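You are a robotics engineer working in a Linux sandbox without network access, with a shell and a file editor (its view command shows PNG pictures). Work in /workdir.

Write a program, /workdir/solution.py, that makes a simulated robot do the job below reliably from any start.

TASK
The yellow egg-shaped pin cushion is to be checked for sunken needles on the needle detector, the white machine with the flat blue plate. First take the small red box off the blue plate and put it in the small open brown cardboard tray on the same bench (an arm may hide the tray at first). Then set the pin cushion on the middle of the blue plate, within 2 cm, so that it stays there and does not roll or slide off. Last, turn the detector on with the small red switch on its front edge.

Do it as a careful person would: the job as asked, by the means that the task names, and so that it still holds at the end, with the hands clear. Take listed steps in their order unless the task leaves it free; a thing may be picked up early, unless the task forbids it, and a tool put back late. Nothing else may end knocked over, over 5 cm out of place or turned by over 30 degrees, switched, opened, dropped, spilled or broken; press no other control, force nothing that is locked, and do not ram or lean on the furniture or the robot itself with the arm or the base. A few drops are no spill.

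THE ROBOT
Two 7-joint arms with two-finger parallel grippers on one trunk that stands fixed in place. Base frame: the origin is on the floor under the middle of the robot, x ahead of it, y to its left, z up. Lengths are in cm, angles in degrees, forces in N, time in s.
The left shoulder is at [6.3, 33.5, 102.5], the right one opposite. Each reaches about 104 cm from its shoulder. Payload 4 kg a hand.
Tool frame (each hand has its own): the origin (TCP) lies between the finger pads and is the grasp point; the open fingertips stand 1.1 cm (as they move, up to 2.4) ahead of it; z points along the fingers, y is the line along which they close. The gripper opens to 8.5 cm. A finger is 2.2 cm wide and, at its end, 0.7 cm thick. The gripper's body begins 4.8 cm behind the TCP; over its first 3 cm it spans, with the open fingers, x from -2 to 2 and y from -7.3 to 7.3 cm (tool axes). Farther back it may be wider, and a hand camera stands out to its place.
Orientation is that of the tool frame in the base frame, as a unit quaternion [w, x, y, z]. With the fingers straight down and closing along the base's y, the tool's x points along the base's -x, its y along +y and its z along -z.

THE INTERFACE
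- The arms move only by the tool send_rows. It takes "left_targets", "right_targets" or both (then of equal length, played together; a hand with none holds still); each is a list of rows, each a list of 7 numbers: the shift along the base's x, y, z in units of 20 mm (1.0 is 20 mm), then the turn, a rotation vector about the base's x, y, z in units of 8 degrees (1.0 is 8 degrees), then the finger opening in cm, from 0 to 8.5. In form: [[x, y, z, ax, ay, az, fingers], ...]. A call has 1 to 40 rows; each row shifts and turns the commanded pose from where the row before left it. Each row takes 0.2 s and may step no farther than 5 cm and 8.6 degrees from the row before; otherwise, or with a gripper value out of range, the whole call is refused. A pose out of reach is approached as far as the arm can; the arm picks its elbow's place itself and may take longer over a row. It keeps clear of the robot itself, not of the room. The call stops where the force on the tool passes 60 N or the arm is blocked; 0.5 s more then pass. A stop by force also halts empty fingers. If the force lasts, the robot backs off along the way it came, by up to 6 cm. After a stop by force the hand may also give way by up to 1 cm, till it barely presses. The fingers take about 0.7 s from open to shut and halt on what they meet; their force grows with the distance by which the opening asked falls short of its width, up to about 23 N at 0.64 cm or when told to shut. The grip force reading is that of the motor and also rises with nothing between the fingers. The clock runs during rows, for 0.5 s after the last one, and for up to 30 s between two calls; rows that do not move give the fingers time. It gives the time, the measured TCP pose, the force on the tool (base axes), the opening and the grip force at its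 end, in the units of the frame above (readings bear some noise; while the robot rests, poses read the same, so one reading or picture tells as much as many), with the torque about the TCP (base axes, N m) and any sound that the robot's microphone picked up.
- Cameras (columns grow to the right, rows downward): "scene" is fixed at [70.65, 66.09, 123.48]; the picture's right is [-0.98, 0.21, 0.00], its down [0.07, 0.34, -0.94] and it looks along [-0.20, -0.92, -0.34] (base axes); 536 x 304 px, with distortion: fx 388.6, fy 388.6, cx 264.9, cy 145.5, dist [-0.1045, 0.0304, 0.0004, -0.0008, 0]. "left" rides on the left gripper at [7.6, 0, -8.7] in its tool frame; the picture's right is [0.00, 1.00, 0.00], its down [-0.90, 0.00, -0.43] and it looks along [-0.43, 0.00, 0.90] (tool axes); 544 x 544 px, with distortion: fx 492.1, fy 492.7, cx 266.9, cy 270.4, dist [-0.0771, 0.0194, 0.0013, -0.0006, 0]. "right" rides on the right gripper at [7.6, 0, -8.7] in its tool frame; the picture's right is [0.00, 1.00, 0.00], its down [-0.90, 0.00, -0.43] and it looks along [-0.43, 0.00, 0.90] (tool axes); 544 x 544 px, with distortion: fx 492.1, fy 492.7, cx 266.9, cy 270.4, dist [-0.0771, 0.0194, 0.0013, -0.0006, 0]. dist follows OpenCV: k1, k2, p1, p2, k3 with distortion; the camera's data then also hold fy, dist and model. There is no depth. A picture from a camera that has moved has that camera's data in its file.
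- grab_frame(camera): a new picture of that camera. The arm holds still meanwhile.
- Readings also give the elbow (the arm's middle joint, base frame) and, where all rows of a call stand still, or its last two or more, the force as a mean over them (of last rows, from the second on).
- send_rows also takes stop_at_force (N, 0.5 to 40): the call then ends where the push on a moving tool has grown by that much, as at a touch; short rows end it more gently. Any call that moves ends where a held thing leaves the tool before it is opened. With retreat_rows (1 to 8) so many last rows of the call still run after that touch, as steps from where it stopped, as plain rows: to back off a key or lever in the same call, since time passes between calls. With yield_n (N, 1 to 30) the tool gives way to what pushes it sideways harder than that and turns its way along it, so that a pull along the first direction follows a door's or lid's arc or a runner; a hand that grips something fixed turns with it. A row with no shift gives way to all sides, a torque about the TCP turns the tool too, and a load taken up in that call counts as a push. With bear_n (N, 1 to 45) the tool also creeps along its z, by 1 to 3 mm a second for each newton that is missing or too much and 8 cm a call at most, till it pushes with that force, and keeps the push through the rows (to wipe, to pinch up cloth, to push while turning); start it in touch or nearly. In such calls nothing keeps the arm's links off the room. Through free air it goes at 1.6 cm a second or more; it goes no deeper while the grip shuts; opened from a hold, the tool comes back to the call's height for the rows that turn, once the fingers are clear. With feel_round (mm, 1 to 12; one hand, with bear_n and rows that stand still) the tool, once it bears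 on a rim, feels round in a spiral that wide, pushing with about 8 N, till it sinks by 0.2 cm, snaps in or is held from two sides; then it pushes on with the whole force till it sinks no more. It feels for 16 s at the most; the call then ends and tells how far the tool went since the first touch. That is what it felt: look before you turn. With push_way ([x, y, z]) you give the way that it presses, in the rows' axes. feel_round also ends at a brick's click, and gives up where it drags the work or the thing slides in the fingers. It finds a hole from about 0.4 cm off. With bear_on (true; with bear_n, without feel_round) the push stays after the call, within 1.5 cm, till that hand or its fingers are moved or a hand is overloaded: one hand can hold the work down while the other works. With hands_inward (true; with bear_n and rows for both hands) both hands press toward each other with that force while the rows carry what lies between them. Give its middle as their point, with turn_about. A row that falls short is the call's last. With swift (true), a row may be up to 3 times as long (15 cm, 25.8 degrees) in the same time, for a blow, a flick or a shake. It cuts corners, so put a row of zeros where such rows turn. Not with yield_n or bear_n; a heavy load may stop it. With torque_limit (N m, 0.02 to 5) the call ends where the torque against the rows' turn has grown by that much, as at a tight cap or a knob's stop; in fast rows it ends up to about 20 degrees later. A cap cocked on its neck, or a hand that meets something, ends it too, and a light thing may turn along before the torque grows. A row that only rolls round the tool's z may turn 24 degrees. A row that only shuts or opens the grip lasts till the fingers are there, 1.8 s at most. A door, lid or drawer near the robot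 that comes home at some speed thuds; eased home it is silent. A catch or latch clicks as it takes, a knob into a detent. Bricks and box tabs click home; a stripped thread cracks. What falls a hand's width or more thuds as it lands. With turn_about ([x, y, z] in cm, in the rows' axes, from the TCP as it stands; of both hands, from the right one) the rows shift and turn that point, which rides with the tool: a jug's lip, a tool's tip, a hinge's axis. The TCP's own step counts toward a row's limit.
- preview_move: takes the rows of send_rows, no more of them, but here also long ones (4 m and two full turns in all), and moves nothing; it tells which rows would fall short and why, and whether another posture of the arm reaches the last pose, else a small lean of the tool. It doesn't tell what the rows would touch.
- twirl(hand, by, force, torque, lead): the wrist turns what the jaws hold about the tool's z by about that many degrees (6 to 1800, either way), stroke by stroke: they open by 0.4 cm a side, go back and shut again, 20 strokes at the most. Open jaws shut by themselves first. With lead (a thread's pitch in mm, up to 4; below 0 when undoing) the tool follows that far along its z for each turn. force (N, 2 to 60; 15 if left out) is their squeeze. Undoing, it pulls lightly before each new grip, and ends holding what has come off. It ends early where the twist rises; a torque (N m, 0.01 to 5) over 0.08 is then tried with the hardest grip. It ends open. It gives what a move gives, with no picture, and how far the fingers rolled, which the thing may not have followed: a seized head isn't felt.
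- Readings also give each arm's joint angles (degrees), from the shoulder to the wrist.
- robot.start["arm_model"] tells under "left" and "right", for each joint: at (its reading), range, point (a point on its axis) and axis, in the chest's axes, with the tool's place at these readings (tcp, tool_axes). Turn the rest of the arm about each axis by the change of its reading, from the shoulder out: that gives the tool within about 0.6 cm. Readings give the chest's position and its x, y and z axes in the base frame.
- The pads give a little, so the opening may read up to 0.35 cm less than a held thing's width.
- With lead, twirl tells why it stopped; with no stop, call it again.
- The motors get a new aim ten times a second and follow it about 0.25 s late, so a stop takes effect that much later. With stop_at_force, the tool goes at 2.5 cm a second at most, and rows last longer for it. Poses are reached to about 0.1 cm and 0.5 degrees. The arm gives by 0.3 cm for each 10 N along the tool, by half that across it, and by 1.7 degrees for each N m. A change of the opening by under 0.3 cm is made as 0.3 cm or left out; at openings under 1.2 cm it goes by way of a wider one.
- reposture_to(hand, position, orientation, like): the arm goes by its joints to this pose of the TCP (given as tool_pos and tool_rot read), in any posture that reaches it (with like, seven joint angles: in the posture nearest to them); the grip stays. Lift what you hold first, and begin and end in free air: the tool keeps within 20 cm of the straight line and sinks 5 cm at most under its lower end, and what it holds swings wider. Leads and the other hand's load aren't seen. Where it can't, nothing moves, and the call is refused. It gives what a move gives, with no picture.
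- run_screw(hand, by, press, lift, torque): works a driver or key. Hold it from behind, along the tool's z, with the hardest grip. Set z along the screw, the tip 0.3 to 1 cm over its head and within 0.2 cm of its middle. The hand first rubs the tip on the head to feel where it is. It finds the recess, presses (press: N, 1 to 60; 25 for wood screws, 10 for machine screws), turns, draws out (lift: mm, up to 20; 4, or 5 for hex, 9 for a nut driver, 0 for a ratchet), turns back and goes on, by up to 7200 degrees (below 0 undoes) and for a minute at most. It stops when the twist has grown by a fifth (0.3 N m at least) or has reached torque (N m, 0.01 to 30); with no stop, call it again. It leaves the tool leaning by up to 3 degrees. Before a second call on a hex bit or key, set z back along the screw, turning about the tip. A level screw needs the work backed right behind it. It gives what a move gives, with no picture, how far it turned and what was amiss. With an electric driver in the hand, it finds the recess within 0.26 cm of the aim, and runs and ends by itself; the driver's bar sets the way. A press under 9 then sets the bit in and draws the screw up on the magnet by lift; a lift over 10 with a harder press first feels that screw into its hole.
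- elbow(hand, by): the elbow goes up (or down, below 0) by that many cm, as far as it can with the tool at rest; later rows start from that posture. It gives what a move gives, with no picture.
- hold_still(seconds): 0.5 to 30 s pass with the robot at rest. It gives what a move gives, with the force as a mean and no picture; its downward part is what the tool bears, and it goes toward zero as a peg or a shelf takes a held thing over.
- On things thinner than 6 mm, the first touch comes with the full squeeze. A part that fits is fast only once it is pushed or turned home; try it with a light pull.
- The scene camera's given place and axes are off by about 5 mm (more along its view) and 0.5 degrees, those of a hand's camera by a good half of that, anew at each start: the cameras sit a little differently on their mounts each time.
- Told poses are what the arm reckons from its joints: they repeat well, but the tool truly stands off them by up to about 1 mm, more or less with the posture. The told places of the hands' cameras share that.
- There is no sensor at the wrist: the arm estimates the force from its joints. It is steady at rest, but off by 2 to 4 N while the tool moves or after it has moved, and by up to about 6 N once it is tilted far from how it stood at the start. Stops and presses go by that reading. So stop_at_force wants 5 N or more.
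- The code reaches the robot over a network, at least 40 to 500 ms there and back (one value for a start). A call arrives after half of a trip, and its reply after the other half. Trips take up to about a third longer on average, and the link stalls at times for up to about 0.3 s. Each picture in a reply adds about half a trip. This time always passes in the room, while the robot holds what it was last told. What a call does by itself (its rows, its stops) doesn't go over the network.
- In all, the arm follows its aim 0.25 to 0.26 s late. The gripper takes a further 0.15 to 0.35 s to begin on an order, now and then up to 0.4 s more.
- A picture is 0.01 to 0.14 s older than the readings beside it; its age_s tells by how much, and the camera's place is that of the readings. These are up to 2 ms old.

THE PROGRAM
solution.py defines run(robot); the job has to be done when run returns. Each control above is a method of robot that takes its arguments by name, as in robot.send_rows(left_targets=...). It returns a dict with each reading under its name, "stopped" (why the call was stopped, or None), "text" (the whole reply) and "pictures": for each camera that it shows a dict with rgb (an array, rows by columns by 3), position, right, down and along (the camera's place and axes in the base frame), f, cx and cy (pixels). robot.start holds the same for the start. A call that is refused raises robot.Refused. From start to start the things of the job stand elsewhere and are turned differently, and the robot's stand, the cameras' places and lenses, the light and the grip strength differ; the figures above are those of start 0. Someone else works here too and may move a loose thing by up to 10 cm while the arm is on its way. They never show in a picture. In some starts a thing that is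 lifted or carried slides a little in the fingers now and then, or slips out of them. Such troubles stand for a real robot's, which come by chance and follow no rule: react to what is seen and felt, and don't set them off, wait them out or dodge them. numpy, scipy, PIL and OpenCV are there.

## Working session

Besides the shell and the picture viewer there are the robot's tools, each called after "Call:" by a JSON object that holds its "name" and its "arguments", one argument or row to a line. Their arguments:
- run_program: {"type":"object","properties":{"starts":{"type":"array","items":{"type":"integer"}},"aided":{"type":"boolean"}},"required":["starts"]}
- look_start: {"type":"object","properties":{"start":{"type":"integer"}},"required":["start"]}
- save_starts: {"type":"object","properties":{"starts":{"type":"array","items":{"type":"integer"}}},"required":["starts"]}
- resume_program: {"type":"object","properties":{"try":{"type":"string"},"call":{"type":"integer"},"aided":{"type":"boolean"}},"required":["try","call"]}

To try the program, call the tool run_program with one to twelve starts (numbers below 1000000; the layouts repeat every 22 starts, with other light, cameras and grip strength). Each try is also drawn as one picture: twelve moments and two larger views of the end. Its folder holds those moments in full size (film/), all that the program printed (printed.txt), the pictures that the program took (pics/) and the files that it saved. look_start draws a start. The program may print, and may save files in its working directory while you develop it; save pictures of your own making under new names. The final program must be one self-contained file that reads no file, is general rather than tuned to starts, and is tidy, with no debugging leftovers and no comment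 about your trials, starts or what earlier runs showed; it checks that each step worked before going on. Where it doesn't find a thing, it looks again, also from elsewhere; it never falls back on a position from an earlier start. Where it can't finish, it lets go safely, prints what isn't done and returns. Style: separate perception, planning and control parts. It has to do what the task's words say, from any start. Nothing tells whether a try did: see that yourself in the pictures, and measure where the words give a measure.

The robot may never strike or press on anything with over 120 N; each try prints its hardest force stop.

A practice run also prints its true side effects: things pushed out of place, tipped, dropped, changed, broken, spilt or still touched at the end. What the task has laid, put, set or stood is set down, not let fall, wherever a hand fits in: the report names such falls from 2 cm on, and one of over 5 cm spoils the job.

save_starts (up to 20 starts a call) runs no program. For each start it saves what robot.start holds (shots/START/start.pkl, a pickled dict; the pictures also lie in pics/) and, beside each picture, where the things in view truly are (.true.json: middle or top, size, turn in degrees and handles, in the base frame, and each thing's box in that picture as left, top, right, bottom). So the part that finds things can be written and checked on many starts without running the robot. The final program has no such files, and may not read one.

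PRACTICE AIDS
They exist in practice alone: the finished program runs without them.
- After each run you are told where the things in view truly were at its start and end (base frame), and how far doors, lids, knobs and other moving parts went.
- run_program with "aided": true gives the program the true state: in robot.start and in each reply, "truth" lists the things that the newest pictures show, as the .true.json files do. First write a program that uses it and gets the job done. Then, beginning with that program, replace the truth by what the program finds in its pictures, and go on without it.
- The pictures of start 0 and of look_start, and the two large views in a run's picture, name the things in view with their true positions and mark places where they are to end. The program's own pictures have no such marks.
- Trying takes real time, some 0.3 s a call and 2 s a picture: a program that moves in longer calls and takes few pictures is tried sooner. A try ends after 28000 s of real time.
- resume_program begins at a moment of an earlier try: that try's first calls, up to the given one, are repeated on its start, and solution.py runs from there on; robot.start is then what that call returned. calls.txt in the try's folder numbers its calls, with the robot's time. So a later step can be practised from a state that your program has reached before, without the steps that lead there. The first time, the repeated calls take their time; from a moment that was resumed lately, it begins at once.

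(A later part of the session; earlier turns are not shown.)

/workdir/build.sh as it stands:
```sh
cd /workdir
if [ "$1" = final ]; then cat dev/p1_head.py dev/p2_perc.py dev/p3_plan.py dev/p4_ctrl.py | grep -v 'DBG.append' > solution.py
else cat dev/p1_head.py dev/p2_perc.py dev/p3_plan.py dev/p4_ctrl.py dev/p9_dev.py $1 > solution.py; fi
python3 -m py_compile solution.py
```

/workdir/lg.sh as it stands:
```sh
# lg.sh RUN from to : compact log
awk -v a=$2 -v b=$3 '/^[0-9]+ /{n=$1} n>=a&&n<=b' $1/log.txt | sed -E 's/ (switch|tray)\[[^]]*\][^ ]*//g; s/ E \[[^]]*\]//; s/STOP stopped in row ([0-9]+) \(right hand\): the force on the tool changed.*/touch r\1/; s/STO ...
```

Call:
{"name": "run_program", "arguments": {
  "starts": [31,23,4],
  "aided": true
}}

```text
start 31: the program ran to its end; ended at 237 s after 79 calls; force stops 0; side effects: none; picture: runs/025_start31/film.png
truly, at the start (base frame, cm): hook box middle [73.5, -45.0, 84.1], turned -90.0 degrees; bits tray top [61.5, -8.5, 78.5], turned -101.0 degrees; pin cushion middle [52.2, -23.6, 80.7], turned 91.0 degrees; needle detector plate top [73.5, -45.0, 83.0], turned -90.0 degrees; needle detector power switch middle [54.9, -55.0, 80.1], turned to -0.0 degrees (shut 0.0, open 50.0); bits tray middle [61.5, -8.5, 80.5], turned -101.0 degrees; empty spool middle [56.0, 8.0, 79.2], turned -90.0 degrees; jacket on a hanger middle [22.7, -77.1, 109.1], turned -92.0 degrees; ribbon winder zero key middle [70.7, -16.0, 81.0], slid to -0.0 (shut 0.0, open 0.4); work ticket middle [51.5, -33.0, 78.1], its own corners [[49.5, -29.2, 78.0], [48.5, -36.1, 78.0], [53.5, -36.8, 78.0], [54.5, -29.9, 78.0]], 100% lying open; blazer button middle [57.7, 15.8, 78.5], turned -60.0 degrees; button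 dish middle [56.0, 19.0, 78.6], turned -90.0 degrees; ribbon winder crank middle [81.8, -7.0, 90.5], turned to 0.0 degrees (shut 0.0, open 360.0); jacket on a hanger middle [14.6, -77.2, 109.1], turned -89.0 degrees; take-up turntable middle [78.5, -16.0, 83.9], turned to 0.0 degrees (shut 0.0, open 360.0); ribbon winder middle [78.5, -7.0, 82.7], turned -90.0 degrees
truly, at the end (base frame, cm): hook box middle [61.5, -8.5, 79.4], turned -102.0 degrees; bits tray top [61.5, -8.5, 78.5], turned -101.0 degrees; pin cushion middle [73.7, -45.0, 85.7], turned 83.0 degrees; needle detector plate top [73.5, -45.0, 83.0], turned -90.0 degrees; needle detector power switch middle [54.9, -55.0, 81.5], turned to 48.5 degrees (shut 0.0, open 50.0); needle detector middle [78.5, -45.0, 84.2], turned -90.0 degrees; sixth row fourth notion drawer middle [98.7, -38.7, 117.0], slid to 0.0 (shut 0.0, open 12.8); sixth row fifth notion drawer middle [98.7, -52.5, 117.0], slid to 0.0 (shut 0.0, open 12.8); fifth row fourth notion drawer middle [98.7, -38.7, 126.3], slid to 0.0 (shut 0.0, open 12.8); fifth row fifth notion drawer middle [98.7, -52.5, 126.3], slid to 0.0 (shut 0.0, open 12.8); sixth row third notion drawer middle [98.7, -24.9, 117.0], slid to 0.0 (shut 0.0, open 12.8); work ticket middle [51.5, -33.0, 78.1], its own corners [[49.5, -29.2, 78.0], [48.5, -36.1, 78.0], [53.5, -36.8, 78.0], [54.5, -29.9, 78.0]], 100% lying open; sixth row sixth notion drawer middle [98.7, -66.3, 117.0], slid to 0.0 (shut 0.0, open 12.8); take-up turntable middle [78.5, -16.0, 83.9], turned to 0.0 degrees (shut 0.0, open 360.0); ribbon winder zero key middle [70.7, -16.0, 81.0], slid to -0.0 (shut 0.0, open 0.4); fifth row third notion drawer middle [98.7, -24.9, 126.3], slid to 0.0 (shut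 0.0, open 12.8)
truly, parts that move: needle detector power switch turns from 0 (shut) to 50 (open) degrees: -0 at the start, -0 to 48.5 on the way, 48.5 at the end; ribbon winder zero key slides from 0 (shut) to 4 (open) mm: -0 at the start, -0 to -0 on the way, -0 at the end; ribbon winder crank turns from 0 (shut) to 360 (open) degrees: 0 at the start, 0 to 0 on the way, 0 at the end; take-up turntable turns from 0 (shut) to 360 (open) degrees: 0 at the start, 0 to 0 on the way, 0 at the end; sixth row fourth notion drawer slides from 0 (shut) to 128 (open) mm: 0 at the start, 0 to 0 on the way, 0 at the end; sixth row fifth notion drawer slides from 0 (shut) to 128 (open) mm: 0 at the start, 0 to 0 on the way, 0 at the end; sixth row third notion drawer slides from 0 (shut) to 128 (open) mm: 0 at the start, 0 to 0 on the way, 0 at the end; fifth row fourth notion drawer slides from 0 (shut) to 128 (open) mm: 0 at the start, 0 to 0 on the way, 0 at the end

start 23: the program ran to its end; ended at 213 s after 80 calls; force stops 0; side effects: none; picture: runs/025_start23/film.png
truly, at the start (base frame, cm): hook box middle [73.5, -40.0, 84.1], turned -90.0 degrees; bits tray top [60.8, -1.1, 78.5], turned -83.0 degrees; pin cushion middle [55.5, -17.6, 80.7], turned 84.0 degrees; needle detector plate top [73.5, -40.0, 83.0], turned -90.0 degrees; needle detector power switch middle [54.9, -50.0, 80.1], turned to -0.0 degrees (shut 0.0, open 50.0); jacket on a hanger middle [22.7, -72.1, 109.1], turned -92.0 degrees; jacket on a hanger middle [14.6, -72.2, 109.1], turned -89.0 degrees; skirt on a hanger middle [8.6, -72.1, 112.9], turned -90.0 degrees; empty spool middle [56.0, 13.0, 79.2], turned -90.0 degrees; bits tray middle [60.8, -1.1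, 80.5], turned -83.0 degrees; skirt on a hanger middle [2.7, -72.0, 112.9], turned -88.0 degrees; shirt button middle [54.3, 20.8, 78.5], turned -43.0 degrees; blazer button middle [57.7, 20.8, 78.5], turned -60.0 degrees; shirt button middle [54.3, 24.0, 78.5], turned -86.0 degrees; button dish middle [56.0, 24.0, 78.6], turned -90.0 degrees; work ticket middle [51.5, -28.0, 78.1], its own corners [[49.5, -24.2, 78.0], [48.5, -31.1, 78.0], [53.5, -31.8, 78.0], [54.5, -24.9, 78.0]], 100% lying open
truly, at the end (base frame, cm): hook box middle [60.7, -0.8, 79.4], turned -84.0 degrees; bits tray top [60.8, -1.1, 78.5], turned -83.0 degrees; pin cushion middle [73.5, -39.8, 85.7], turned 85.0 degrees; needle detector plate top [73.5, -40.0, 83.0], turned -90.0 degrees; needle detector power switch middle [54.9, -50.0, 81.5], turned to 49.7 degrees (shut 0.0, open 50.0); needle detector middle [78.5, -40.0, 84.2], turned -90.0 degrees; sixth row fourth notion drawer middle [98.7, -33.7, 117.0], slid to 0.0 (shut 0.0, open 12.8); sixth row fifth notion drawer middle [98.7, -47.5, 117.0], slid to 0.0 (shut 0.0, open 12.8); fifth row fourth notion drawer middle [98.7, -33.7, 126.3], slid to 0.0 (shut 0.0, open 12.8); fifth row fifth notion drawer middle [98.7, -47.5, 126.3], slid to 0.0 (shut 0.0, open 12.8); sixth row third notion drawer middle [98.7, -19.9, 117.0], slid to 0.0 (shut 0.0, open 12.8); work ticket middle [51.5, -28.0, 78.1], its own corners [[49.5, -24.2, 78.0], [48.5, -31.1, 78.0], [53.5, -31.8, 78.0], [54.5, -24.9, 78.0]], 100% lying open; sixth row sixth notion drawer middle [98.7, -61.3, 117.0], slid to 0.0 (shut 0.0, open 12.8); take-up turntable middle [78.5, -11.0, 83.9], turned to 0.0 degrees (shut 0.0, open 360.0); ribbon winder zero key middle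 [70.7, -11.0, 81.0], slid to -0.0 (shut 0.0, open 0.4); fifth row third notion drawer middle [98.7, -19.9, 126.3], slid to 0.0 (shut 0.0, open 12.8)
truly, parts that move: needle detector power switch turns from 0 (shut) to 50 (open) degrees: -0 at the start, -0 to 49.7 on the way, 49.7 at the end; ribbon winder zero key slides from 0 (shut) to 4 (open) mm: -0 at the start, -0 to -0 on the way, -0 at the end; take-up turntable turns from 0 (shut) to 360 (open) degrees: 0 at the start, 0 to 0 on the way, 0 at the end; sixth row fourth notion drawer slides from 0 (shut) to 128 (open) mm: 0 at the start, 0 to 0 on the way, 0 at the end; sixth row fifth notion drawer slides from 0 (shut) to 128 (open) mm: 0 at the start, 0 to 0 on the way, 0 at the end; sixth row third notion drawer slides from 0 (shut) to 128 (open) mm: 0 at the start, 0 to 0 on the way, 0 at the end; ribbon winder crank turns from 0 (shut) to 360 (open) degrees: 0 at the start, 0 to 0 on the way, 0 at the end; fifth row fourth notion drawer slides from 0 (shut) to 128 (open) mm: 0 at the start, 0 to 0 on the way, 0 at the end

start 4: the program ran to its end; ended at 272 s after 86 calls; force stops 0; side effects: none; picture: runs/025_start4/film.png
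truly, at the start (base frame, cm): hook box middle [73.5, -40.0, 84.1], turned -90.0 degrees; bits tray top [58.0, -2.0, 78.5], turned -90.0 degrees; pin cushion middle [63.9, -17.6, 80.7], turned -12.0 degrees; needle detector plate top [73.5, -40.0, 83.0], turned -90.0 degrees; needle detector power switch middle [54.9, -50.0, 80.1], turned to -0.0 degrees (shut 0.0, open 50.0); bits tray middle [58.0, -2.0, 80.5], turned -90.0 degrees; empty spool middle [56.0, 13.0, 79.2], turned -90.0 degrees; jacket on a hanger middle [22.7, -72.1, 109.1], turned -92.0 degrees; jacket on a hanger middle [14.6, -72.2, 109.1], turned -89.0 degrees; work ticket middle [51.5, -28.0, 78.1], its own corners [[49.5, -24.2, 78.0], [48.5, -31.1, 78.0], [53.5, -31.8, 78.0], [54.5, -24.9, 78.0]], 100% lying open; skirt on a hanger middle [8.6, -72.1, 112.9], turned -90.0 degrees; ribbon winder zero key middle [70.7, -11.0, 81.0], slid to -0.0 (shut 0.0, open 0.4); skirt on a hanger middle [2.7, -72.0, 112.9], turned -88.0 degrees; button dish middle [56.0, 24.0, 78.6], turned -90.0 degrees; skirt on a hanger middle [-2.6, -72.1, 112.9], turned -90.0 degrees; take-up turntable middle [78.5, -11.0, 83.9], turned to 0.0 degrees (shut 0.0, open 360.0)
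truly, at the end (base frame, cm): hook box middle [57.8, -1.8, 79.4], turned -90.0 degrees; bits tray top [58.0, -2.0, 78.5], turned -90.0 degrees; pin cushion middle [73.6, -39.9, 85.7], turned -94.0 degrees; needle detector plate top [73.5, -40.0, 83.0], turned -90.0 degrees; needle detector power switch middle [54.9, -50.0, 81.5], turned to 48.3 degrees (shut 0.0, open 50.0); needle detector middle [78.5, -40.0, 84.2], turned -90.0 degrees; sixth row fourth notion drawer middle [98.7, -33.7, 117.0], slid to 0.0 (shut 0.0, open 12.8); sixth row fifth notion drawer middle [98.7, -47.5, 117.0], slid to 0.0 (shut 0.0, open 12.8); fifth row fourth notion drawer middle [98.7, -33.7, 126.3], slid to 0.0 (shut 0.0, open 12.8); fifth row fifth notion drawer middle [98.7, -47.5, 126.3], slid to 0.0 (shut 0.0, open 12.8); sixth row third notion drawer middle [98.7, -19.9, 117.0], slid to 0.0 (shut 0.0, open 12.8); work ticket middle [51.5, -28.0, 78.1], its own corners [[49.5, -24.2, 78.0], [48.5, -31.1, 78.0], [53.5, -31.8, 78.0], [54.5, -24.9, 78.0]], 100% lying open; sixth row sixth notion drawer middle [98.7, -61.3, 117.0], slid to 0.0 (shut 0.0, open 12.8); take-up turntable middle [78.5, -11.0, 83.9], turned to 0.0 degrees (shut 0.0, open 360.0); ribbon winder zero key middle [70.7, -11.0, 81.0], slid to -0.0 (shut 0.0, open 0.4); fifth row third notion drawer middle [98.7, -19.9, 126.3], slid to 0.0 (shut 0.0, open 12.8)
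truly, parts that move: needle detector power switch turns from 0 (shut) to 50 (open) degrees: -0 at the start, -0 to 48.4 on the way, 48.3 at the end; ribbon winder zero key slides from 0 (shut) to 4 (open) mm: -0 at the start, -0 to -0 on the way, -0 at the end; take-up turntable turns from 0 (shut) to 360 (open) degrees: 0 at the start, 0 to 0 on the way, 0 at the end; sixth row fourth notion drawer slides from 0 (shut) to 128 (open) mm: 0 at the start, 0 to 0 on the way, 0 at the end; sixth row fifth notion drawer slides from 0 (shut) to 128 (open) mm: 0 at the start, 0 to 0 on the way, 0 at the end; sixth row third notion drawer slides from 0 (shut) to 128 (open) mm: 0 at the start, 0 to 0 on the way, 0 at the end; ribbon winder crank turns from 0 (shut) to 360 (open) degrees: 0 at the start, 0 to 0 on the way, 0 at the end; fifth row fourth notion drawer slides from 0 (shut) to 128 (open) mm: 0 at the start, 0 to 0 on the way, 0 at the end
The hand met something on its way down to the cushion.
```

```bash
cd /workdir && for s in 31 23 4; do echo == $s; bash lg.sh runs/025_start$s 21 28 | grep -E "hold" | cut -c1-90; done; bash lg.sh runs/025_start4 38 62 | cut -c1-125
```

```text
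== 31
22 hold 71.3 [73.02, -45.0, 85.58] F [1.1, 0.7, 0.2] op 6.24 0.0 
24 hold 75.1 [73.04, -45.02, 85.58] F [1.2, 0.6, 0.3] op 6.02 1.7 
26 hold 79.3 [73.03, -45.02, 85.61] F [2.0, 0.9, 2.8] op 5.89 18.7 
== 23
22 hold 65.0 [73.39, -39.88, 85.57] F [-0.3, -0.1, 0.6] op 6.24 0.1 
24 hold 68.3 [73.39, -39.88, 85.58] F [-0.2, -0.4, 0.7] op 6.01 1.7 
26 hold 71.6 [73.38, -39.89, 85.6] F [-0.5, 0.0, 1.4] op 5.88 16.5 
== 4
22 hold 72.4 [73.17, -40.06, 85.66] F [2.0, 1.3, 1.0] op 6.2 0.0 
24 hold 76.3 [73.17, -40.05, 85.66] F [2.0, 1.4, 1.1] op 6.01 2.3 
26 hold 80.1 [73.17, -40.04, 85.7] F [1.7, 1.4, 2.1] op 5.88 21.5 
38 repo 109.4 [60.16, -17.54, 102.68] F [1.4, 0.5, 0.7] op 8.52 0.0 
39 PIC11 box[57.8, -1.8, 79.4]-90.0/0 cushion[63.9, -17.6, 80.7]-12.0/0
 cushion B[ 63.82 -17.52 80.91] 81 [9. 7. 5.5] 
 plan_grasp G P[ 63.86 -17.42 80.51] 69 15 op 8.5 w 7.2 firm True 
40 repo 121.2 [63.83, -17.42, 90.51] F [1.6, 0.6, 1.5] op 8.52 0.0 
41 PIC12 box[57.8, -1.8, 79.4]-90.0/0 cushion[63.9, -17.6, 80.7]-12.0/0
 cushion B[ 63.81 -17.56 80.91] 78 [9. 7. 5.5] 
 plan_grasp G P[ 63.83 -17.47 80.54] 78 15 op 8.5 w 7.0 firm True 
42 send 127.0 [63.88, -17.5, 90.55] F [2.1, 0.8, -1.0] op 8.52 0.0 
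43 send 130.8 [63.89, -17.49, 84.78] F [2.3, -0.3, -0.3] op 8.52 0.0 touch r12
The hand met something on its way down to the cushion.
44 send 132.4 [63.79, -17.43, 90.52] F [2.6, -1.0, 0.0] op 8.52 0.0 
45 repo 138.4 [60.12, -17.56, 102.69] F [1.9, 0.5, -0.3] op 8.52 0.1 
46 PIC13 box[57.8, -1.8, 79.4]-90.0/0 cushion[61.1, -16.4, 80.7]-12.0/0
 cushion B[ 61.06 -16.3 80.91] 79 [9. 7. 5.5] 
 plan_grasp G P[ 61.08 -16.21 80.54] 79 15 op 8.5 w 7.0 firm True 
47 repo 150.3 [61.07, -16.2, 90.55] F [1.9, -1.3, -0.2] op 8.52 0.0 
48 PIC14 box[57.8, -1.8, 79.4]-90.0/0 cushion[61.1, -16.4, 80.7]-12.0/0
 cushion B[ 61.05 -16.33 80.91] 76 [9. 7. 5.5] 
 plan_grasp G P[ 61.08 -16.24 80.54] 76 15 op 8.5 w 7.0 firm True 
49 send 156.7 [61.09, -16.24, 90.56] F [2.7, -0.8, -0.1] op 8.52 0.0 
50 send 161.7 [61.09, -16.28, 80.41] F [0.4, 0.0, 2.6] op 8.52 0.0 
51 PIC15 box[57.8, -1.8, 79.4]-90.0/0 cushion[61.1, -16.4, 80.7]-12.0/0
 agreement 0.98 
52 send 165.5 [61.01, -16.23, 80.4] F [3.5, 0.9, 1.9] op 5.28 3.6 
53 hold 167.6 [61.1, -16.29, 80.63] F [2.2, -1.4, 3.5] op 5.08 8.5 
54 send 170.6 [61.1, -16.22, 87.95] F [0.2, 0.7, -1.5] op 5.08 7.3 
55 send 175.0 [73.5, -39.91, 88.03] F [1.1, 0.9, 0.9] op 5.08 7.8 
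56 send 176.3 [73.5, -39.87, 87.27] F [0.2, -0.3, 1.4] op 5.08 7.5 
57 send 180.3 [73.54, -39.91, 85.64] F [-1.2, -0.4, 2.9] op 5.04 9.5 touch r16
58 send 181.6 [73.45, -39.83, 85.64] F [-1.3, 0.5, 2.1] op 5.01 7.8 
59 hold 183.7 [73.47, -39.83, 85.65] F [0.8, 0.2, 2.4] op 5.01 7.8 
60 send 186.6 [73.46, -39.83, 85.65] F [0.6, 0.2, 2.6] op 8.52 0.0 
61 send 189.0 [73.5, -39.94, 95.65] F [1.8, 0.8, 0.6] op 8.52 0.1 
62 repo 191.1 [69.25, -39.9, 104.9] F [2.1, 1.1, -0.2] op 8.52 0.1 
```

```bash
cd /workdir && bash build.sh final && cp solution.py dev/final_v2.py && awk 'length>120' solution.py | wc -l; grep -n "DBG\|truth\|open(" solution.py; python3 -m pyflakes solution.py 2>&1 | head; wc -l solution.py
```

```text
0
python3.13: No module named pyflakes
1280 solution.py
```

Call:
{"name": "run_program", "arguments": {
  "starts": [110,111,112,113,114,115]
}}

```text
start 110: the program ran to its end; ended at 241 s after 91 calls; force stops 0; side effects: none; picture: runs/026_start110/film.png
truly, at the start (base frame, cm): hook box middle [73.5, -40.0, 84.1], turned -90.0 degrees; bits tray top [56.3, -0.6, 78.5], turned -170.0 degrees; pin cushion middle [61.9, -15.9, 80.7], turned 5.0 degrees; needle detector plate top [73.5, -40.0, 83.0], turned -90.0 degrees; needle detector power switch middle [54.9, -50.0, 80.1], turned to -0.0 degrees (shut 0.0, open 50.0); bits tray middle [56.3, -0.6, 80.5], turned -170.0 degrees; jacket on a hanger middle [22.6, -72.1, 109.1], turned -92.0 degrees; work ticket middle [51.5, -28.0, 78.1], its own corners [[49.5, -24.2, 78.0], [48.5, -31.1, 78.0], [53.5, -31.8, 78.0], [54.5, -24.9, 78.0]], 100% lying open; ribbon winder zero key middle [70.7, -11.0, 81.0], slid to -0.0 (shut 0.0, open 0.4); empty spool middle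 [56.0, 13.0, 79.2], turned -90.0 degrees; jacket on a hanger middle [14.6, -72.2, 109.1], turned -89.0 degrees; bagged skirt middle [64.0, -69.0, 79.6], turned -87.0 degrees; take-up turntable middle [78.5, -11.0, 83.9], turned to 0.0 degrees (shut 0.0, open 360.0); ribbon winder crank middle [81.8, -2.0, 90.5], turned to 0.0 degrees (shut 0.0, open 360.0); skirt on a hanger middle [8.6, -72.1, 112.9], turned -90.0 degrees; ribbon winder middle [78.5, -2.0, 82.7], turned -90.0 degrees
truly, at the end (base frame, cm): hook box middle [56.0, -0.4, 79.4], turned -171.0 degrees; bits tray top [56.3, -0.6, 78.5], turned -170.0 degrees; pin cushion middle [73.5, -40.0, 85.7], turned -95.0 degrees; needle detector plate top [73.5, -40.0, 83.0], turned -90.0 degrees; needle detector power switch middle [54.9, -50.0, 81.5], turned to 48.8 degrees (shut 0.0, open 50.0); needle detector middle [78.5, -40.0, 84.2], turned -90.0 degrees; sixth row fourth notion drawer middle [98.7, -33.7, 117.0], slid to 0.0 (shut 0.0, open 12.8); sixth row fifth notion drawer middle [98.7, -47.5, 117.0], slid to 0.0 (shut 0.0, open 12.8); fifth row fourth notion drawer middle [98.7, -33.7, 126.3], slid to 0.0 (shut 0.0, open 12.8); fifth row fifth notion drawer middle [98.7, -47.5, 126.3], slid to 0.0 (shut 0.0, open 12.8); sixth row third notion drawer middle [98.7, -19.9, 117.0], slid to 0.0 (shut 0.0, open 12.8); work ticket middle [51.5, -28.0, 78.1], its own corners [[49.5, -24.2, 78.0], [48.5, -31.1, 78.0], [53.5, -31.8, 78.0], [54.5, -24.9, 78.0]], 100% lying open; sixth row sixth notion drawer middle [98.7, -61.3, 117.0], slid to 0.0 (shut 0.0, open 12.8); take-up turntable middle [78.5, -11.0, 83.9], turned to 0.0 degrees (shut 0.0, open 360.0); ribbon winder zero key middle [70.7, -11.0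, 81.0], slid to -0.0 (shut 0.0, open 0.4); fifth row third notion drawer middle [98.7, -19.9, 126.3], slid to 0.0 (shut 0.0, open 12.8)
truly, parts that move: needle detector power switch turns from 0 (shut) to 50 (open) degrees: -0 at the start, -0 to 48.8 on the way, 48.8 at the end; ribbon winder zero key slides from 0 (shut) to 4 (open) mm: -0 at the start, -0 to -0 on the way, -0 at the end; take-up turntable turns from 0 (shut) to 360 (open) degrees: 0 at the start, 0 to 0 on the way, 0 at the end; ribbon winder crank turns from 0 (shut) to 360 (open) degrees: 0 at the start, 0 to 0 on the way, 0 at the end; sixth row fourth notion drawer slides from 0 (shut) to 128 (open) mm: 0 at the start, 0 to 0 on the way, 0 at the end; sixth row fifth notion drawer slides from 0 (shut) to 128 (open) mm: 0 at the start, 0 to 0 on the way, 0 at the end; sixth row third notion drawer slides from 0 (shut) to 128 (open) mm: 0 at the start, 0 to 0 on the way, 0 at the end; fifth row fourth notion drawer slides from 0 (shut) to 128 (open) mm: 0 at the start, 0 to 0 on the way, 0 at the end
Done: find the detector.
The box is no longer between the fingers.
Done: put the red box in the tray.
Done: set the pin cushion on the middle of the plate.
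Done: turn the detector on.
Done: make sure that the pin cushion has stayed in place.

start 111: the program ran to its end; ended at 250 s after 100 calls; force stops 0; side effects: none; picture: runs/026_start111/film.png
truly, at the start (base frame, cm): hook box middle [73.5, -40.0, 84.1], turned -90.0 degrees; bits tray top [60.8, -1.1, 78.5], turned -83.0 degrees; pin cushion middle [55.5, -17.6, 80.7], turned 84.0 degrees; needle detector plate top [73.5, -40.0, 83.0], turned -90.0 degrees; needle detector power switch middle [54.9, -50.0, 80.1], turned to -0.0 degrees (shut 0.0, open 50.0); jacket on a hanger middle [22.7, -72.1, 109.1], turned -92.0 degrees; bagged skirt middle [64.0, -69.0, 79.6], turned -87.0 degrees; work ticket middle [51.5, -28.0, 78.1], its own corners [[49.5, -24.2, 78.0], [48.5, -31.1, 78.0], [53.5, -31.8, 78.0], [54.5, -24.9, 78.0]], 100% lying open; bits tray middle [60.8, -1.1, 80.5], turned -83.0 degrees; empty spool middle [56.0, 13.0, 79.2], turned -90.0 degrees; jacket on a hanger middle [14.6, -72.2, 109.1], turned -89.0 degrees; needle detector middle [78.5, -40.0, 84.2], turned -90.0 degrees; shirt button middle [54.3, 20.8, 78.5], turned -43.0 degrees; ribbon winder zero key middle [70.7, -11.0, 81.0], slid to -0.0 (shut 0.0, open 0.4)
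truly, at the end (base frame, cm): hook box middle [60.8, -1.2, 79.4], turned -84.0 degrees; bits tray top [60.8, -1.1, 78.5], turned -83.0 degrees; pin cushion middle [73.6, -39.9, 85.7], turned 71.0 degrees; needle detector plate top [73.5, -40.0, 83.0], turned -90.0 degrees; needle detector power switch middle [54.9, -50.0, 81.5], turned to 49.4 degrees (shut 0.0, open 50.0); needle detector middle [78.5, -40.0, 84.2], turned -90.0 degrees; sixth row fourth notion drawer middle [98.7, -33.7, 117.0], slid to 0.0 (shut 0.0, open 12.8); sixth row fifth notion drawer middle [98.7, -47.5, 117.0], slid to 0.0 (shut 0.0, open 12.8); fifth row fourth notion drawer middle [98.7, -33.7, 126.3], slid to 0.0 (shut 0.0, open 12.8); fifth row fifth notion drawer middle [98.7, -47.5, 126.3], slid to 0.0 (shut 0.0, open 12.8); sixth row third notion drawer middle [98.7, -19.9, 117.0], slid to 0.0 (shut 0.0, open 12.8); work ticket middle [51.5, -28.0, 78.1], its own corners [[49.5, -24.2, 78.0], [48.5, -31.1, 78.0], [53.5, -31.8, 78.0], [54.5, -24.9, 78.0]], 100% lying open; sixth row sixth notion drawer middle [98.7, -61.3, 117.0], slid to 0.0 (shut 0.0, open 12.8); take-up turntable middle [78.5, -11.0, 83.9], turned to 0.0 degrees (shut 0.0, open 360.0); ribbon winder zero key middle [70.7, -11.0, 81.0], slid to -0.0 (shut 0.0, open 0.4); fifth row third notion drawer middle [98.7, -19.9, 126.3], slid to 0.0 (shut 0.0, open 12.8)
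truly, parts that move: needle detector power switch turns from 0 (shut) to 50 (open) degrees: -0 at the start, -0 to 49.4 on the way, 49.4 at the end; ribbon winder zero key slides from 0 (shut) to 4 (open) mm: -0 at the start, -0 to -0 on the way, -0 at the end; take-up turntable turns from 0 (shut) to 360 (open) degrees: 0 at the start, 0 to 0 on the way, 0 at the end; sixth row fourth notion drawer slides from 0 (shut) to 128 (open) mm: 0 at the start, 0 to 0 on the way, 0 at the end; sixth row fifth notion drawer slides from 0 (shut) to 128 (open) mm: 0 at the start, 0 to 0 on the way, 0 at the end; sixth row third notion drawer slides from 0 (shut) to 128 (open) mm: 0 at the start, 0 to 0 on the way, 0 at the end; ribbon winder crank turns from 0 (shut) to 360 (open) degrees: 0 at the start, 0 to 0 on the way, 0 at the end; fifth row fourth notion drawer slides from 0 (shut) to 128 (open) mm: 0 at the start, 0 to 0 on the way, 0 at the end
Done: find the detector.
The box slipped out of the fingers.
Done: put the red box in the tray.
Done: set the pin cushion on the middle of the plate.
Done: turn the detector on.
Done: make sure that the pin cushion has stayed in place.

start 112: the program ran to its end; ended at 209 s after 79 calls; force stops 0; side effects: none; picture: runs/026_start112/film.png
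truly, at the start (base frame, cm): hook box middle [78.5, -40.0, 84.1], turned -90.0 degrees; bits tray top [63.9, -0.5, 78.5], turned -3.0 degrees; pin cushion middle [58.9, -17.7, 80.7], turned 102.0 degrees; needle detector plate top [78.5, -40.0, 83.0], turned -90.0 degrees; needle detector power switch middle [59.9, -50.0, 80.1], turned to -0.0 degrees (shut 0.0, open 50.0); jacket on a hanger middle [27.6, -72.1, 109.1], turned -92.0 degrees; jacket on a hanger middle [19.6, -72.2, 109.1], turned -89.0 degrees; bits tray middle [63.9, -0.5, 80.5], turned -3.0 degrees; skirt on a hanger middle [13.6, -72.1, 112.9], turned -90.0 degrees; empty spool middle [61.0, 13.0, 79.2], turned -90.0 degrees; work ticket middle [56.5, -28.0, 78.1], its own corners [[54.5, -24.2, 78.0], [53.5, -31.1, 78.0], [58.5, -31.8, 78.0], [59.5, -24.9, 78.0]], 100% lying open; skirt on a hanger middle [7.7, -72.0, 112.9], turned -88.0 degrees; skirt on a hanger middle [2.4, -72.1, 112.9], turned -90.0 degrees; button dish middle [61.0, 24.0, 78.6], turned -90.0 degrees; ribbon winder zero key middle [75.7, -11.0, 81.0], slid to -0.0 (shut 0.0, open 0.4)
truly, at the end (base frame, cm): hook box middle [64.0, -0.9, 79.4], turned -3.0 degrees; bits tray top [63.9, -0.5, 78.5], turned -3.0 degrees; pin cushion middle [78.7, -40.1, 85.7], turned 85.0 degrees; needle detector plate top [78.5, -40.0, 83.0], turned -90.0 degrees; needle detector power switch middle [59.9, -50.0, 81.5], turned to 48.8 degrees (shut 0.0, open 50.0); needle detector middle [83.5, -40.0, 84.2], turned -90.0 degrees; sixth row fourth notion drawer middle [103.7, -33.7, 117.0], slid to 0.0 (shut 0.0, open 12.8); sixth row fifth notion drawer middle [103.7, -47.5, 117.0], slid to 0.0 (shut 0.0, open 12.8); fifth row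 fourth notion drawer middle [103.7, -33.7, 126.3], slid to 0.0 (shut 0.0, open 12.8); fifth row fifth notion drawer middle [103.7, -47.5, 126.3], slid to 0.0 (shut 0.0, open 12.8); sixth row third notion drawer middle [103.7, -19.9, 117.0], slid to 0.0 (shut 0.0, open 12.8); work ticket middle [56.5, -28.0, 78.1], its own corners [[54.5, -24.2, 78.0], [53.5, -31.1, 78.0], [58.5, -31.8, 78.0], [59.5, -24.9, 78.0]], 100% lying open; sixth row sixth notion drawer middle [103.7, -61.3, 117.0], slid to 0.0 (shut 0.0, open 12.8); take-up turntable middle [83.5, -11.0, 83.9], turned to 0.0 degrees (shut 0.0, open 360.0); ribbon winder zero key middle [75.7, -11.0, 81.0], slid to -0.0 (shut 0.0, open 0.4); fifth row third notion drawer middle [103.7, -19.9, 126.3], slid to 0.0 (shut 0.0, open 12.8)
truly, parts that move: needle detector power switch turns from 0 (shut) to 50 (open) degrees: -0 at the start, -0 to 48.8 on the way, 48.8 at the end; ribbon winder zero key slides from 0 (shut) to 4 (open) mm: -0 at the start, -0 to -0 on the way, -0 at the end; take-up turntable turns from 0 (shut) to 360 (open) degrees: 0 at the start, 0 to 0 on the way, 0 at the end; sixth row fourth notion drawer slides from 0 (shut) to 128 (open) mm: 0 at the start, 0 to 0 on the way, 0 at the end; sixth row fifth notion drawer slides from 0 (shut) to 128 (open) mm: 0 at the start, 0 to 0 on the way, 0 at the end; sixth row third notion drawer slides from 0 (shut) to 128 (open) mm: 0 at the start, 0 to 0 on the way, 0 at the end; ribbon winder crank turns from 0 (shut) to 360 (open) degrees: 0 at the start, 0 to 0 on the way, 0 at the end; fifth row fourth notion drawer slides from 0 (shut) to 128 (open) mm: 0 at the start, 0 to 0 on the way, 0 at the end
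Done: find the detector.
Done: put the red box in the tray.
Done: set the pin cushion on the middle of the plate.
Done: turn the detector on.
Done: make sure that the pin cushion has stayed in place.

start 113: the program ran to its end; ended at 231 s after 80 calls; force stops 0; side effects: none; picture: runs/026_start113/film.png
truly, at the start (base frame, cm): hook box middle [73.5, -40.0, 84.1], turned -90.0 degrees; bits tray top [58.0, -2.0, 78.5], turned -90.0 degrees; pin cushion middle [51.2, -19.3, 80.7], turned 81.0 degrees; needle detector plate top [73.5, -40.0, 83.0], turned -90.0 degrees; needle detector power switch middle [54.9, -50.0, 80.1], turned to -0.0 degrees (shut 0.0, open 50.0); jacket on a hanger middle [22.6, -72.1, 109.1], turned -92.0 degrees; bits tray middle [58.0, -2.0, 80.5], turned -90.0 degrees; empty spool middle [56.0, 13.0, 79.2], turned -90.0 degrees; jacket on a hanger middle [14.6, -72.2, 109.1], turned -89.0 degrees; work ticket middle [51.5, -28.0, 78.1], its own corners [[49.5, -24.2, 78.0], [48.5, -31.1, 78.0], [53.5, -31.8, 78.0], [54.5, -24.9, 78.0]], 100% lying open; shirt button middle [54.3, 20.8, 78.5], turned -43.0 degrees; skirt on a hanger middle [8.6, -72.1, 112.9], turned -90.0 degrees; ribbon winder zero key middle [70.7, -11.0, 81.0], slid to -0.0 (shut 0.0, open 0.4); blazer button middle [57.7, 20.8, 78.5], turned -60.0 degrees; button dish middle [56.0, 24.0, 78.6], turned -90.0 degrees; skirt on a hanger middle [2.7, -72.0, 112.9], turned -88.0 degrees
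truly, at the end (base frame, cm): hook box middle [57.9, -1.8, 79.4], turned -90.0 degrees; bits tray top [58.0, -2.0, 78.5], turned -90.0 degrees; pin cushion middle [73.6, -40.0, 85.7], turned 87.0 degrees; needle detector plate top [73.5, -40.0, 83.0], turned -90.0 degrees; needle detector power switch middle [54.9, -50.0, 81.5], turned to 48.4 degrees (shut 0.0, open 50.0); needle detector middle [78.5, -40.0, 84.2], turned -90.0 degrees; sixth row fourth notion drawer middle [98.7, -33.7, 117.0], slid to 0.0 (shut 0.0, open 12.8); sixth row fifth notion drawer middle [98.7, -47.5, 117.0], slid to 0.0 (shut 0.0, open 12.8); fifth row fourth notion drawer middle [98.7, -33.7, 126.3], slid to 0.0 (shut 0.0, open 12.8); fifth row fifth notion drawer middle [98.7, -47.5, 126.3], slid to 0.0 (shut 0.0, open 12.8); sixth row third notion drawer middle [98.7, -19.9, 117.0], slid to 0.0 (shut 0.0, open 12.8); work ticket middle [51.5, -28.0, 78.1], its own corners [[49.5, -24.2, 78.0], [48.5, -31.1, 78.0], [53.5, -31.8, 78.0], [54.5, -24.9, 78.0]], 100% lying open; sixth row sixth notion drawer middle [98.7, -61.3, 117.0], slid to 0.0 (shut 0.0, open 12.8); take-up turntable middle [78.5, -11.0, 83.9], turned to 0.0 degrees (shut 0.0, open 360.0); ribbon winder zero key middle [70.7, -11.0, 81.0], slid to -0.0 (shut 0.0, open 0.4); fifth row third notion drawer middle [98.7, -19.9, 126.3], slid to 0.0 (shut 0.0, open 12.8)
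truly, parts that move: needle detector power switch turns from 0 (shut) to 50 (open) degrees: -0 at the start, -0 to 48.4 on the way, 48.4 at the end; ribbon winder zero key slides from 0 (shut) to 4 (open) mm: -0 at the start, -0 to -0 on the way, -0 at the end; take-up turntable turns from 0 (shut) to 360 (open) degrees: 0 at the start, 0 to 0 on the way, 0 at the end; sixth row fourth notion drawer slides from 0 (shut) to 128 (open) mm: 0 at the start, 0 to 0 on the way, 0 at the end; sixth row fifth notion drawer slides from 0 (shut) to 128 (open) mm: 0 at the start, 0 to 0 on the way, 0 at the end; sixth row third notion drawer slides from 0 (shut) to 128 (open) mm: 0 at the start, 0 to 0 on the way, 0 at the end; ribbon winder crank turns from 0 (shut) to 360 (open) degrees: 0 at the start, 0 to 0 on the way, 0 at the end; fifth row fourth notion drawer slides from 0 (shut) to 128 (open) mm: 0 at the start, 0 to 0 on the way, 0 at the end
Done: find the detector.
Done: put the red box in the tray.
Done: set the pin cushion on the middle of the plate.
Done: turn the detector on.
Done: make sure that the pin cushion has stayed in place.

start 114: the program ran to its end; ended at 213 s after 79 calls; force stops 0; side effects: none; picture: runs/026_start114/film.png
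truly, at the start (base frame, cm): hook box middle [73.5, -40.0, 84.1], turned -90.0 degrees; bits tray top [58.0, -2.0, 78.5], turned -90.0 degrees; pin cushion middle [63.9, -17.6, 80.7], turned -12.0 degrees; needle detector plate top [73.5, -40.0, 83.0], turned -90.0 degrees; needle detector power switch middle [54.9, -50.0, 80.1], turned to -0.0 degrees (shut 0.0, open 50.0); jacket on a hanger middle [22.6, -72.1, 109.1], turned -92.0 degrees; jacket on a hanger middle [14.6, -72.2, 109.1], turned -89.0 degrees; bits tray middle [58.0, -2.0, 80.5], turned -90.0 degrees; skirt on a hanger middle [8.6, -72.1, 112.9], turned -90.0 degrees; work ticket middle [51.5, -28.0, 78.1], its own corners [[49.5, -24.2, 78.0], [48.5, -31.1, 78.0], [53.5, -31.8, 78.0], [54.5, -24.9, 78.0]], 100% lying open; empty spool middle [56.0, 13.0, 79.2], turned -90.0 degrees; ribbon winder zero key middle [70.7, -11.0, 81.0], slid to -0.0 (shut 0.0, open 0.4); skirt on a hanger middle [2.7, -72.0, 112.9], turned -88.0 degrees; ribbon winder crank middle [81.8, -2.0, 90.5], turned to 0.0 degrees (shut 0.0, open 360.0); take-up turntable middle [78.5, -11.0, 83.9], turned to 0.0 degrees (shut 0.0, open 360.0); ribbon winder middle [78.5, -2.0, 82.7], turned -90.0 degrees
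truly, at the end (base frame, cm): hook box middle [58.1, -2.2, 79.4], turned -90.0 degrees; bits tray top [58.0, -2.0, 78.5], turned -90.0 degrees; pin cushion middle [73.8, -40.2, 85.7], turned -95.0 degrees; needle detector plate top [73.5, -40.0, 83.0], turned -90.0 degrees; needle detector power switch middle [54.9, -50.0, 81.5], turned to 49.4 degrees (shut 0.0, open 50.0); needle detector middle [78.5, -40.0, 84.2], turned -90.0 degrees; sixth row fourth notion drawer middle [98.7, -33.7, 117.0], slid to 0.0 (shut 0.0, open 12.8); sixth row fifth notion drawer middle [98.7, -47.5, 117.0], slid to 0.0 (shut 0.0, open 12.8); fifth row fourth notion drawer middle [98.7, -33.7, 126.3], slid to 0.0 (shut 0.0, open 12.8); fifth row fifth notion drawer middle [98.7, -47.5, 126.3], slid to 0.0 (shut 0.0, open 12.8); sixth row third notion drawer middle [98.7, -19.9, 117.0], slid to 0.0 (shut 0.0, open 12.8); sixth row sixth notion drawer middle [98.7, -61.3, 117.0], slid to 0.0 (shut 0.0, open 12.8); work ticket middle [51.5, -28.0, 78.1], its own corners [[49.5, -24.2, 78.0], [48.5, -31.1, 78.0], [53.5, -31.8, 78.0], [54.5, -24.9, 78.0]], 100% lying open; take-up turntable middle [78.5, -11.0, 83.9], turned to 0.0 degrees (shut 0.0, open 360.0); ribbon winder zero key middle [70.7, -11.0, 81.0], slid to -0.0 (shut 0.0, open 0.4); fifth row third notion drawer middle [98.7, -19.9, 126.3], slid to 0.0 (shut 0.0, open 12.8)
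truly, parts that move: needle detector power switch turns from 0 (shut) to 50 (open) degrees: -0 at the start, -0 to 49.4 on the way, 49.4 at the end; ribbon winder zero key slides from 0 (shut) to 4 (open) mm: -0 at the start, -0 to -0 on the way, -0 at the end; ribbon winder crank turns from 0 (shut) to 360 (open) degrees: 0 at the start, 0 to 0 on the way, 0 at the end; take-up turntable turns from 0 (shut) to 360 (open) degrees: 0 at the start, 0 to 0 on the way, 0 at the end; sixth row fourth notion drawer slides from 0 (shut) to 128 (open) mm: 0 at the start, 0 to 0 on the way, 0 at the end; sixth row fifth notion drawer slides from 0 (shut) to 128 (open) mm: 0 at the start, 0 to 0 on the way, 0 at the end; sixth row third notion drawer slides from 0 (shut) to 128 (open) mm: 0 at the start, 0 to 0 on the way, 0 at the end; fifth row fourth notion drawer slides from 0 (shut) to 128 (open) mm: 0 at the start, 0 to 0 on the way, 0 at the end
Done: find the detector.
Done: put the red box in the tray.
Done: set the pin cushion on the middle of the plate.
Done: turn the detector on.
Done: make sure that the pin cushion has stayed in place.

start 115: the program ran to its end; ended at 234 s after 80 calls; force stops 0; side effects: none; picture: runs/026_start115/film.png
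truly, at the start (base frame, cm): hook box middle [73.5, -40.0, 84.1], turned -90.0 degrees; bits tray top [55.9, -0.8, 78.5], turned 160.0 degrees; pin cushion middle [60.5, -16.7, 80.7], turned 12.0 degrees; needle detector plate top [73.5, -40.0, 83.0], turned -90.0 degrees; needle detector power switch middle [54.9, -50.0, 80.1], turned to -0.0 degrees (shut 0.0, open 50.0); bagged skirt middle [64.0, -69.0, 79.6], turned -87.0 degrees; jacket on a hanger middle [22.7, -72.1, 109.1], turned -92.0 degrees; work ticket middle [51.5, -28.0, 78.1], its own corners [[49.5, -24.2, 78.0], [48.5, -31.1, 78.0], [53.5, -31.8, 78.0], [54.5, -24.9, 78.0]], 100% lying open; bits tray middle [55.9, -0.8, 80.5], turned 160.0 degrees; jacket on a hanger middle [14.6, -72.2, 109.1], turned -89.0 degrees; needle detector middle [78.5, -40.0, 84.2], turned -90.0 degrees; empty spool middle [56.0, 13.0, 79.2], turned -90.0 degrees
truly, at the end (base frame, cm): hook box middle [55.8, -1.0, 79.4], turned -18.0 degrees; bits tray top [55.9, -0.8, 78.5], turned 161.0 degrees; pin cushion middle [73.6, -39.9, 85.7], turned 83.0 degrees; needle detector plate top [73.5, -40.0, 83.0], turned -90.0 degrees; needle detector power switch middle [54.9, -50.0, 81.5], turned to 48.9 degrees (shut 0.0, open 50.0); needle detector middle [78.5, -40.0, 84.2], turned -90.0 degrees; sixth row fourth notion drawer middle [98.7, -33.7, 117.0], slid to 0.0 (shut 0.0, open 12.8); sixth row fifth notion drawer middle [98.7, -47.5, 117.0], slid to 0.0 (shut 0.0, open 12.8); fifth row fourth notion drawer middle [98.7, -33.7, 126.3], slid to 0.0 (shut 0.0, open 12.8); fifth row fifth notion drawer middle [98.7, -47.5, 126.3], slid to 0.0 (shut 0.0, open 12.8); sixth row third notion drawer middle [98.7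, -19.9, 117.0], slid to 0.0 (shut 0.0, open 12.8); work ticket middle [51.5, -28.0, 78.1], its own corners [[49.5, -24.2, 78.0], [48.5, -31.1, 78.0], [53.5, -31.8, 78.0], [54.5, -24.9, 78.0]], 100% lying open; sixth row sixth notion drawer middle [98.7, -61.3, 117.0], slid to 0.0 (shut 0.0, open 12.8); take-up turntable middle [78.5, -11.0, 83.9], turned to 0.0 degrees (shut 0.0, open 360.0); ribbon winder zero key middle [70.7, -11.0, 81.0], slid to -0.0 (shut 0.0, open 0.4); fifth row third notion drawer middle [98.7, -19.9, 126.3], slid to 0.0 (shut 0.0, open 12.8)
truly, parts that move: needle detector power switch turns from 0 (shut) to 50 (open) degrees: -0 at the start, -0 to 48.9 on the way, 48.9 at the end; ribbon winder zero key slides from 0 (shut) to 4 (open) mm: -0 at the start, -0 to -0 on the way, -0 at the end; take-up turntable turns from 0 (shut) to 360 (open) degrees: 0 at the start, 0 to 0 on the way, 0 at the end; sixth row fourth notion drawer slides from 0 (shut) to 128 (open) mm: 0 at the start, 0 to 0 on the way, 0 at the end; sixth row fifth notion drawer slides from 0 (shut) to 128 (open) mm: 0 at the start, 0 to 0 on the way, 0 at the end; sixth row third notion drawer slides from 0 (shut) to 128 (open) mm: 0 at the start, 0 to 0 on the way, 0 at the end; ribbon winder crank turns from 0 (shut) to 360 (open) degrees: 0 at the start, 0 to 0 on the way, 0 at the end; fifth row fourth notion drawer slides from 0 (shut) to 128 (open) mm: 0 at the start, 0 to 0 on the way, 0 at the end
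Done: find the detector.
Done: put the red box in the tray.
Done: set the pin cushion on the middle of the plate.
Done: turn the detector on.
Done: make sure that the pin cushion has stayed in place.
```

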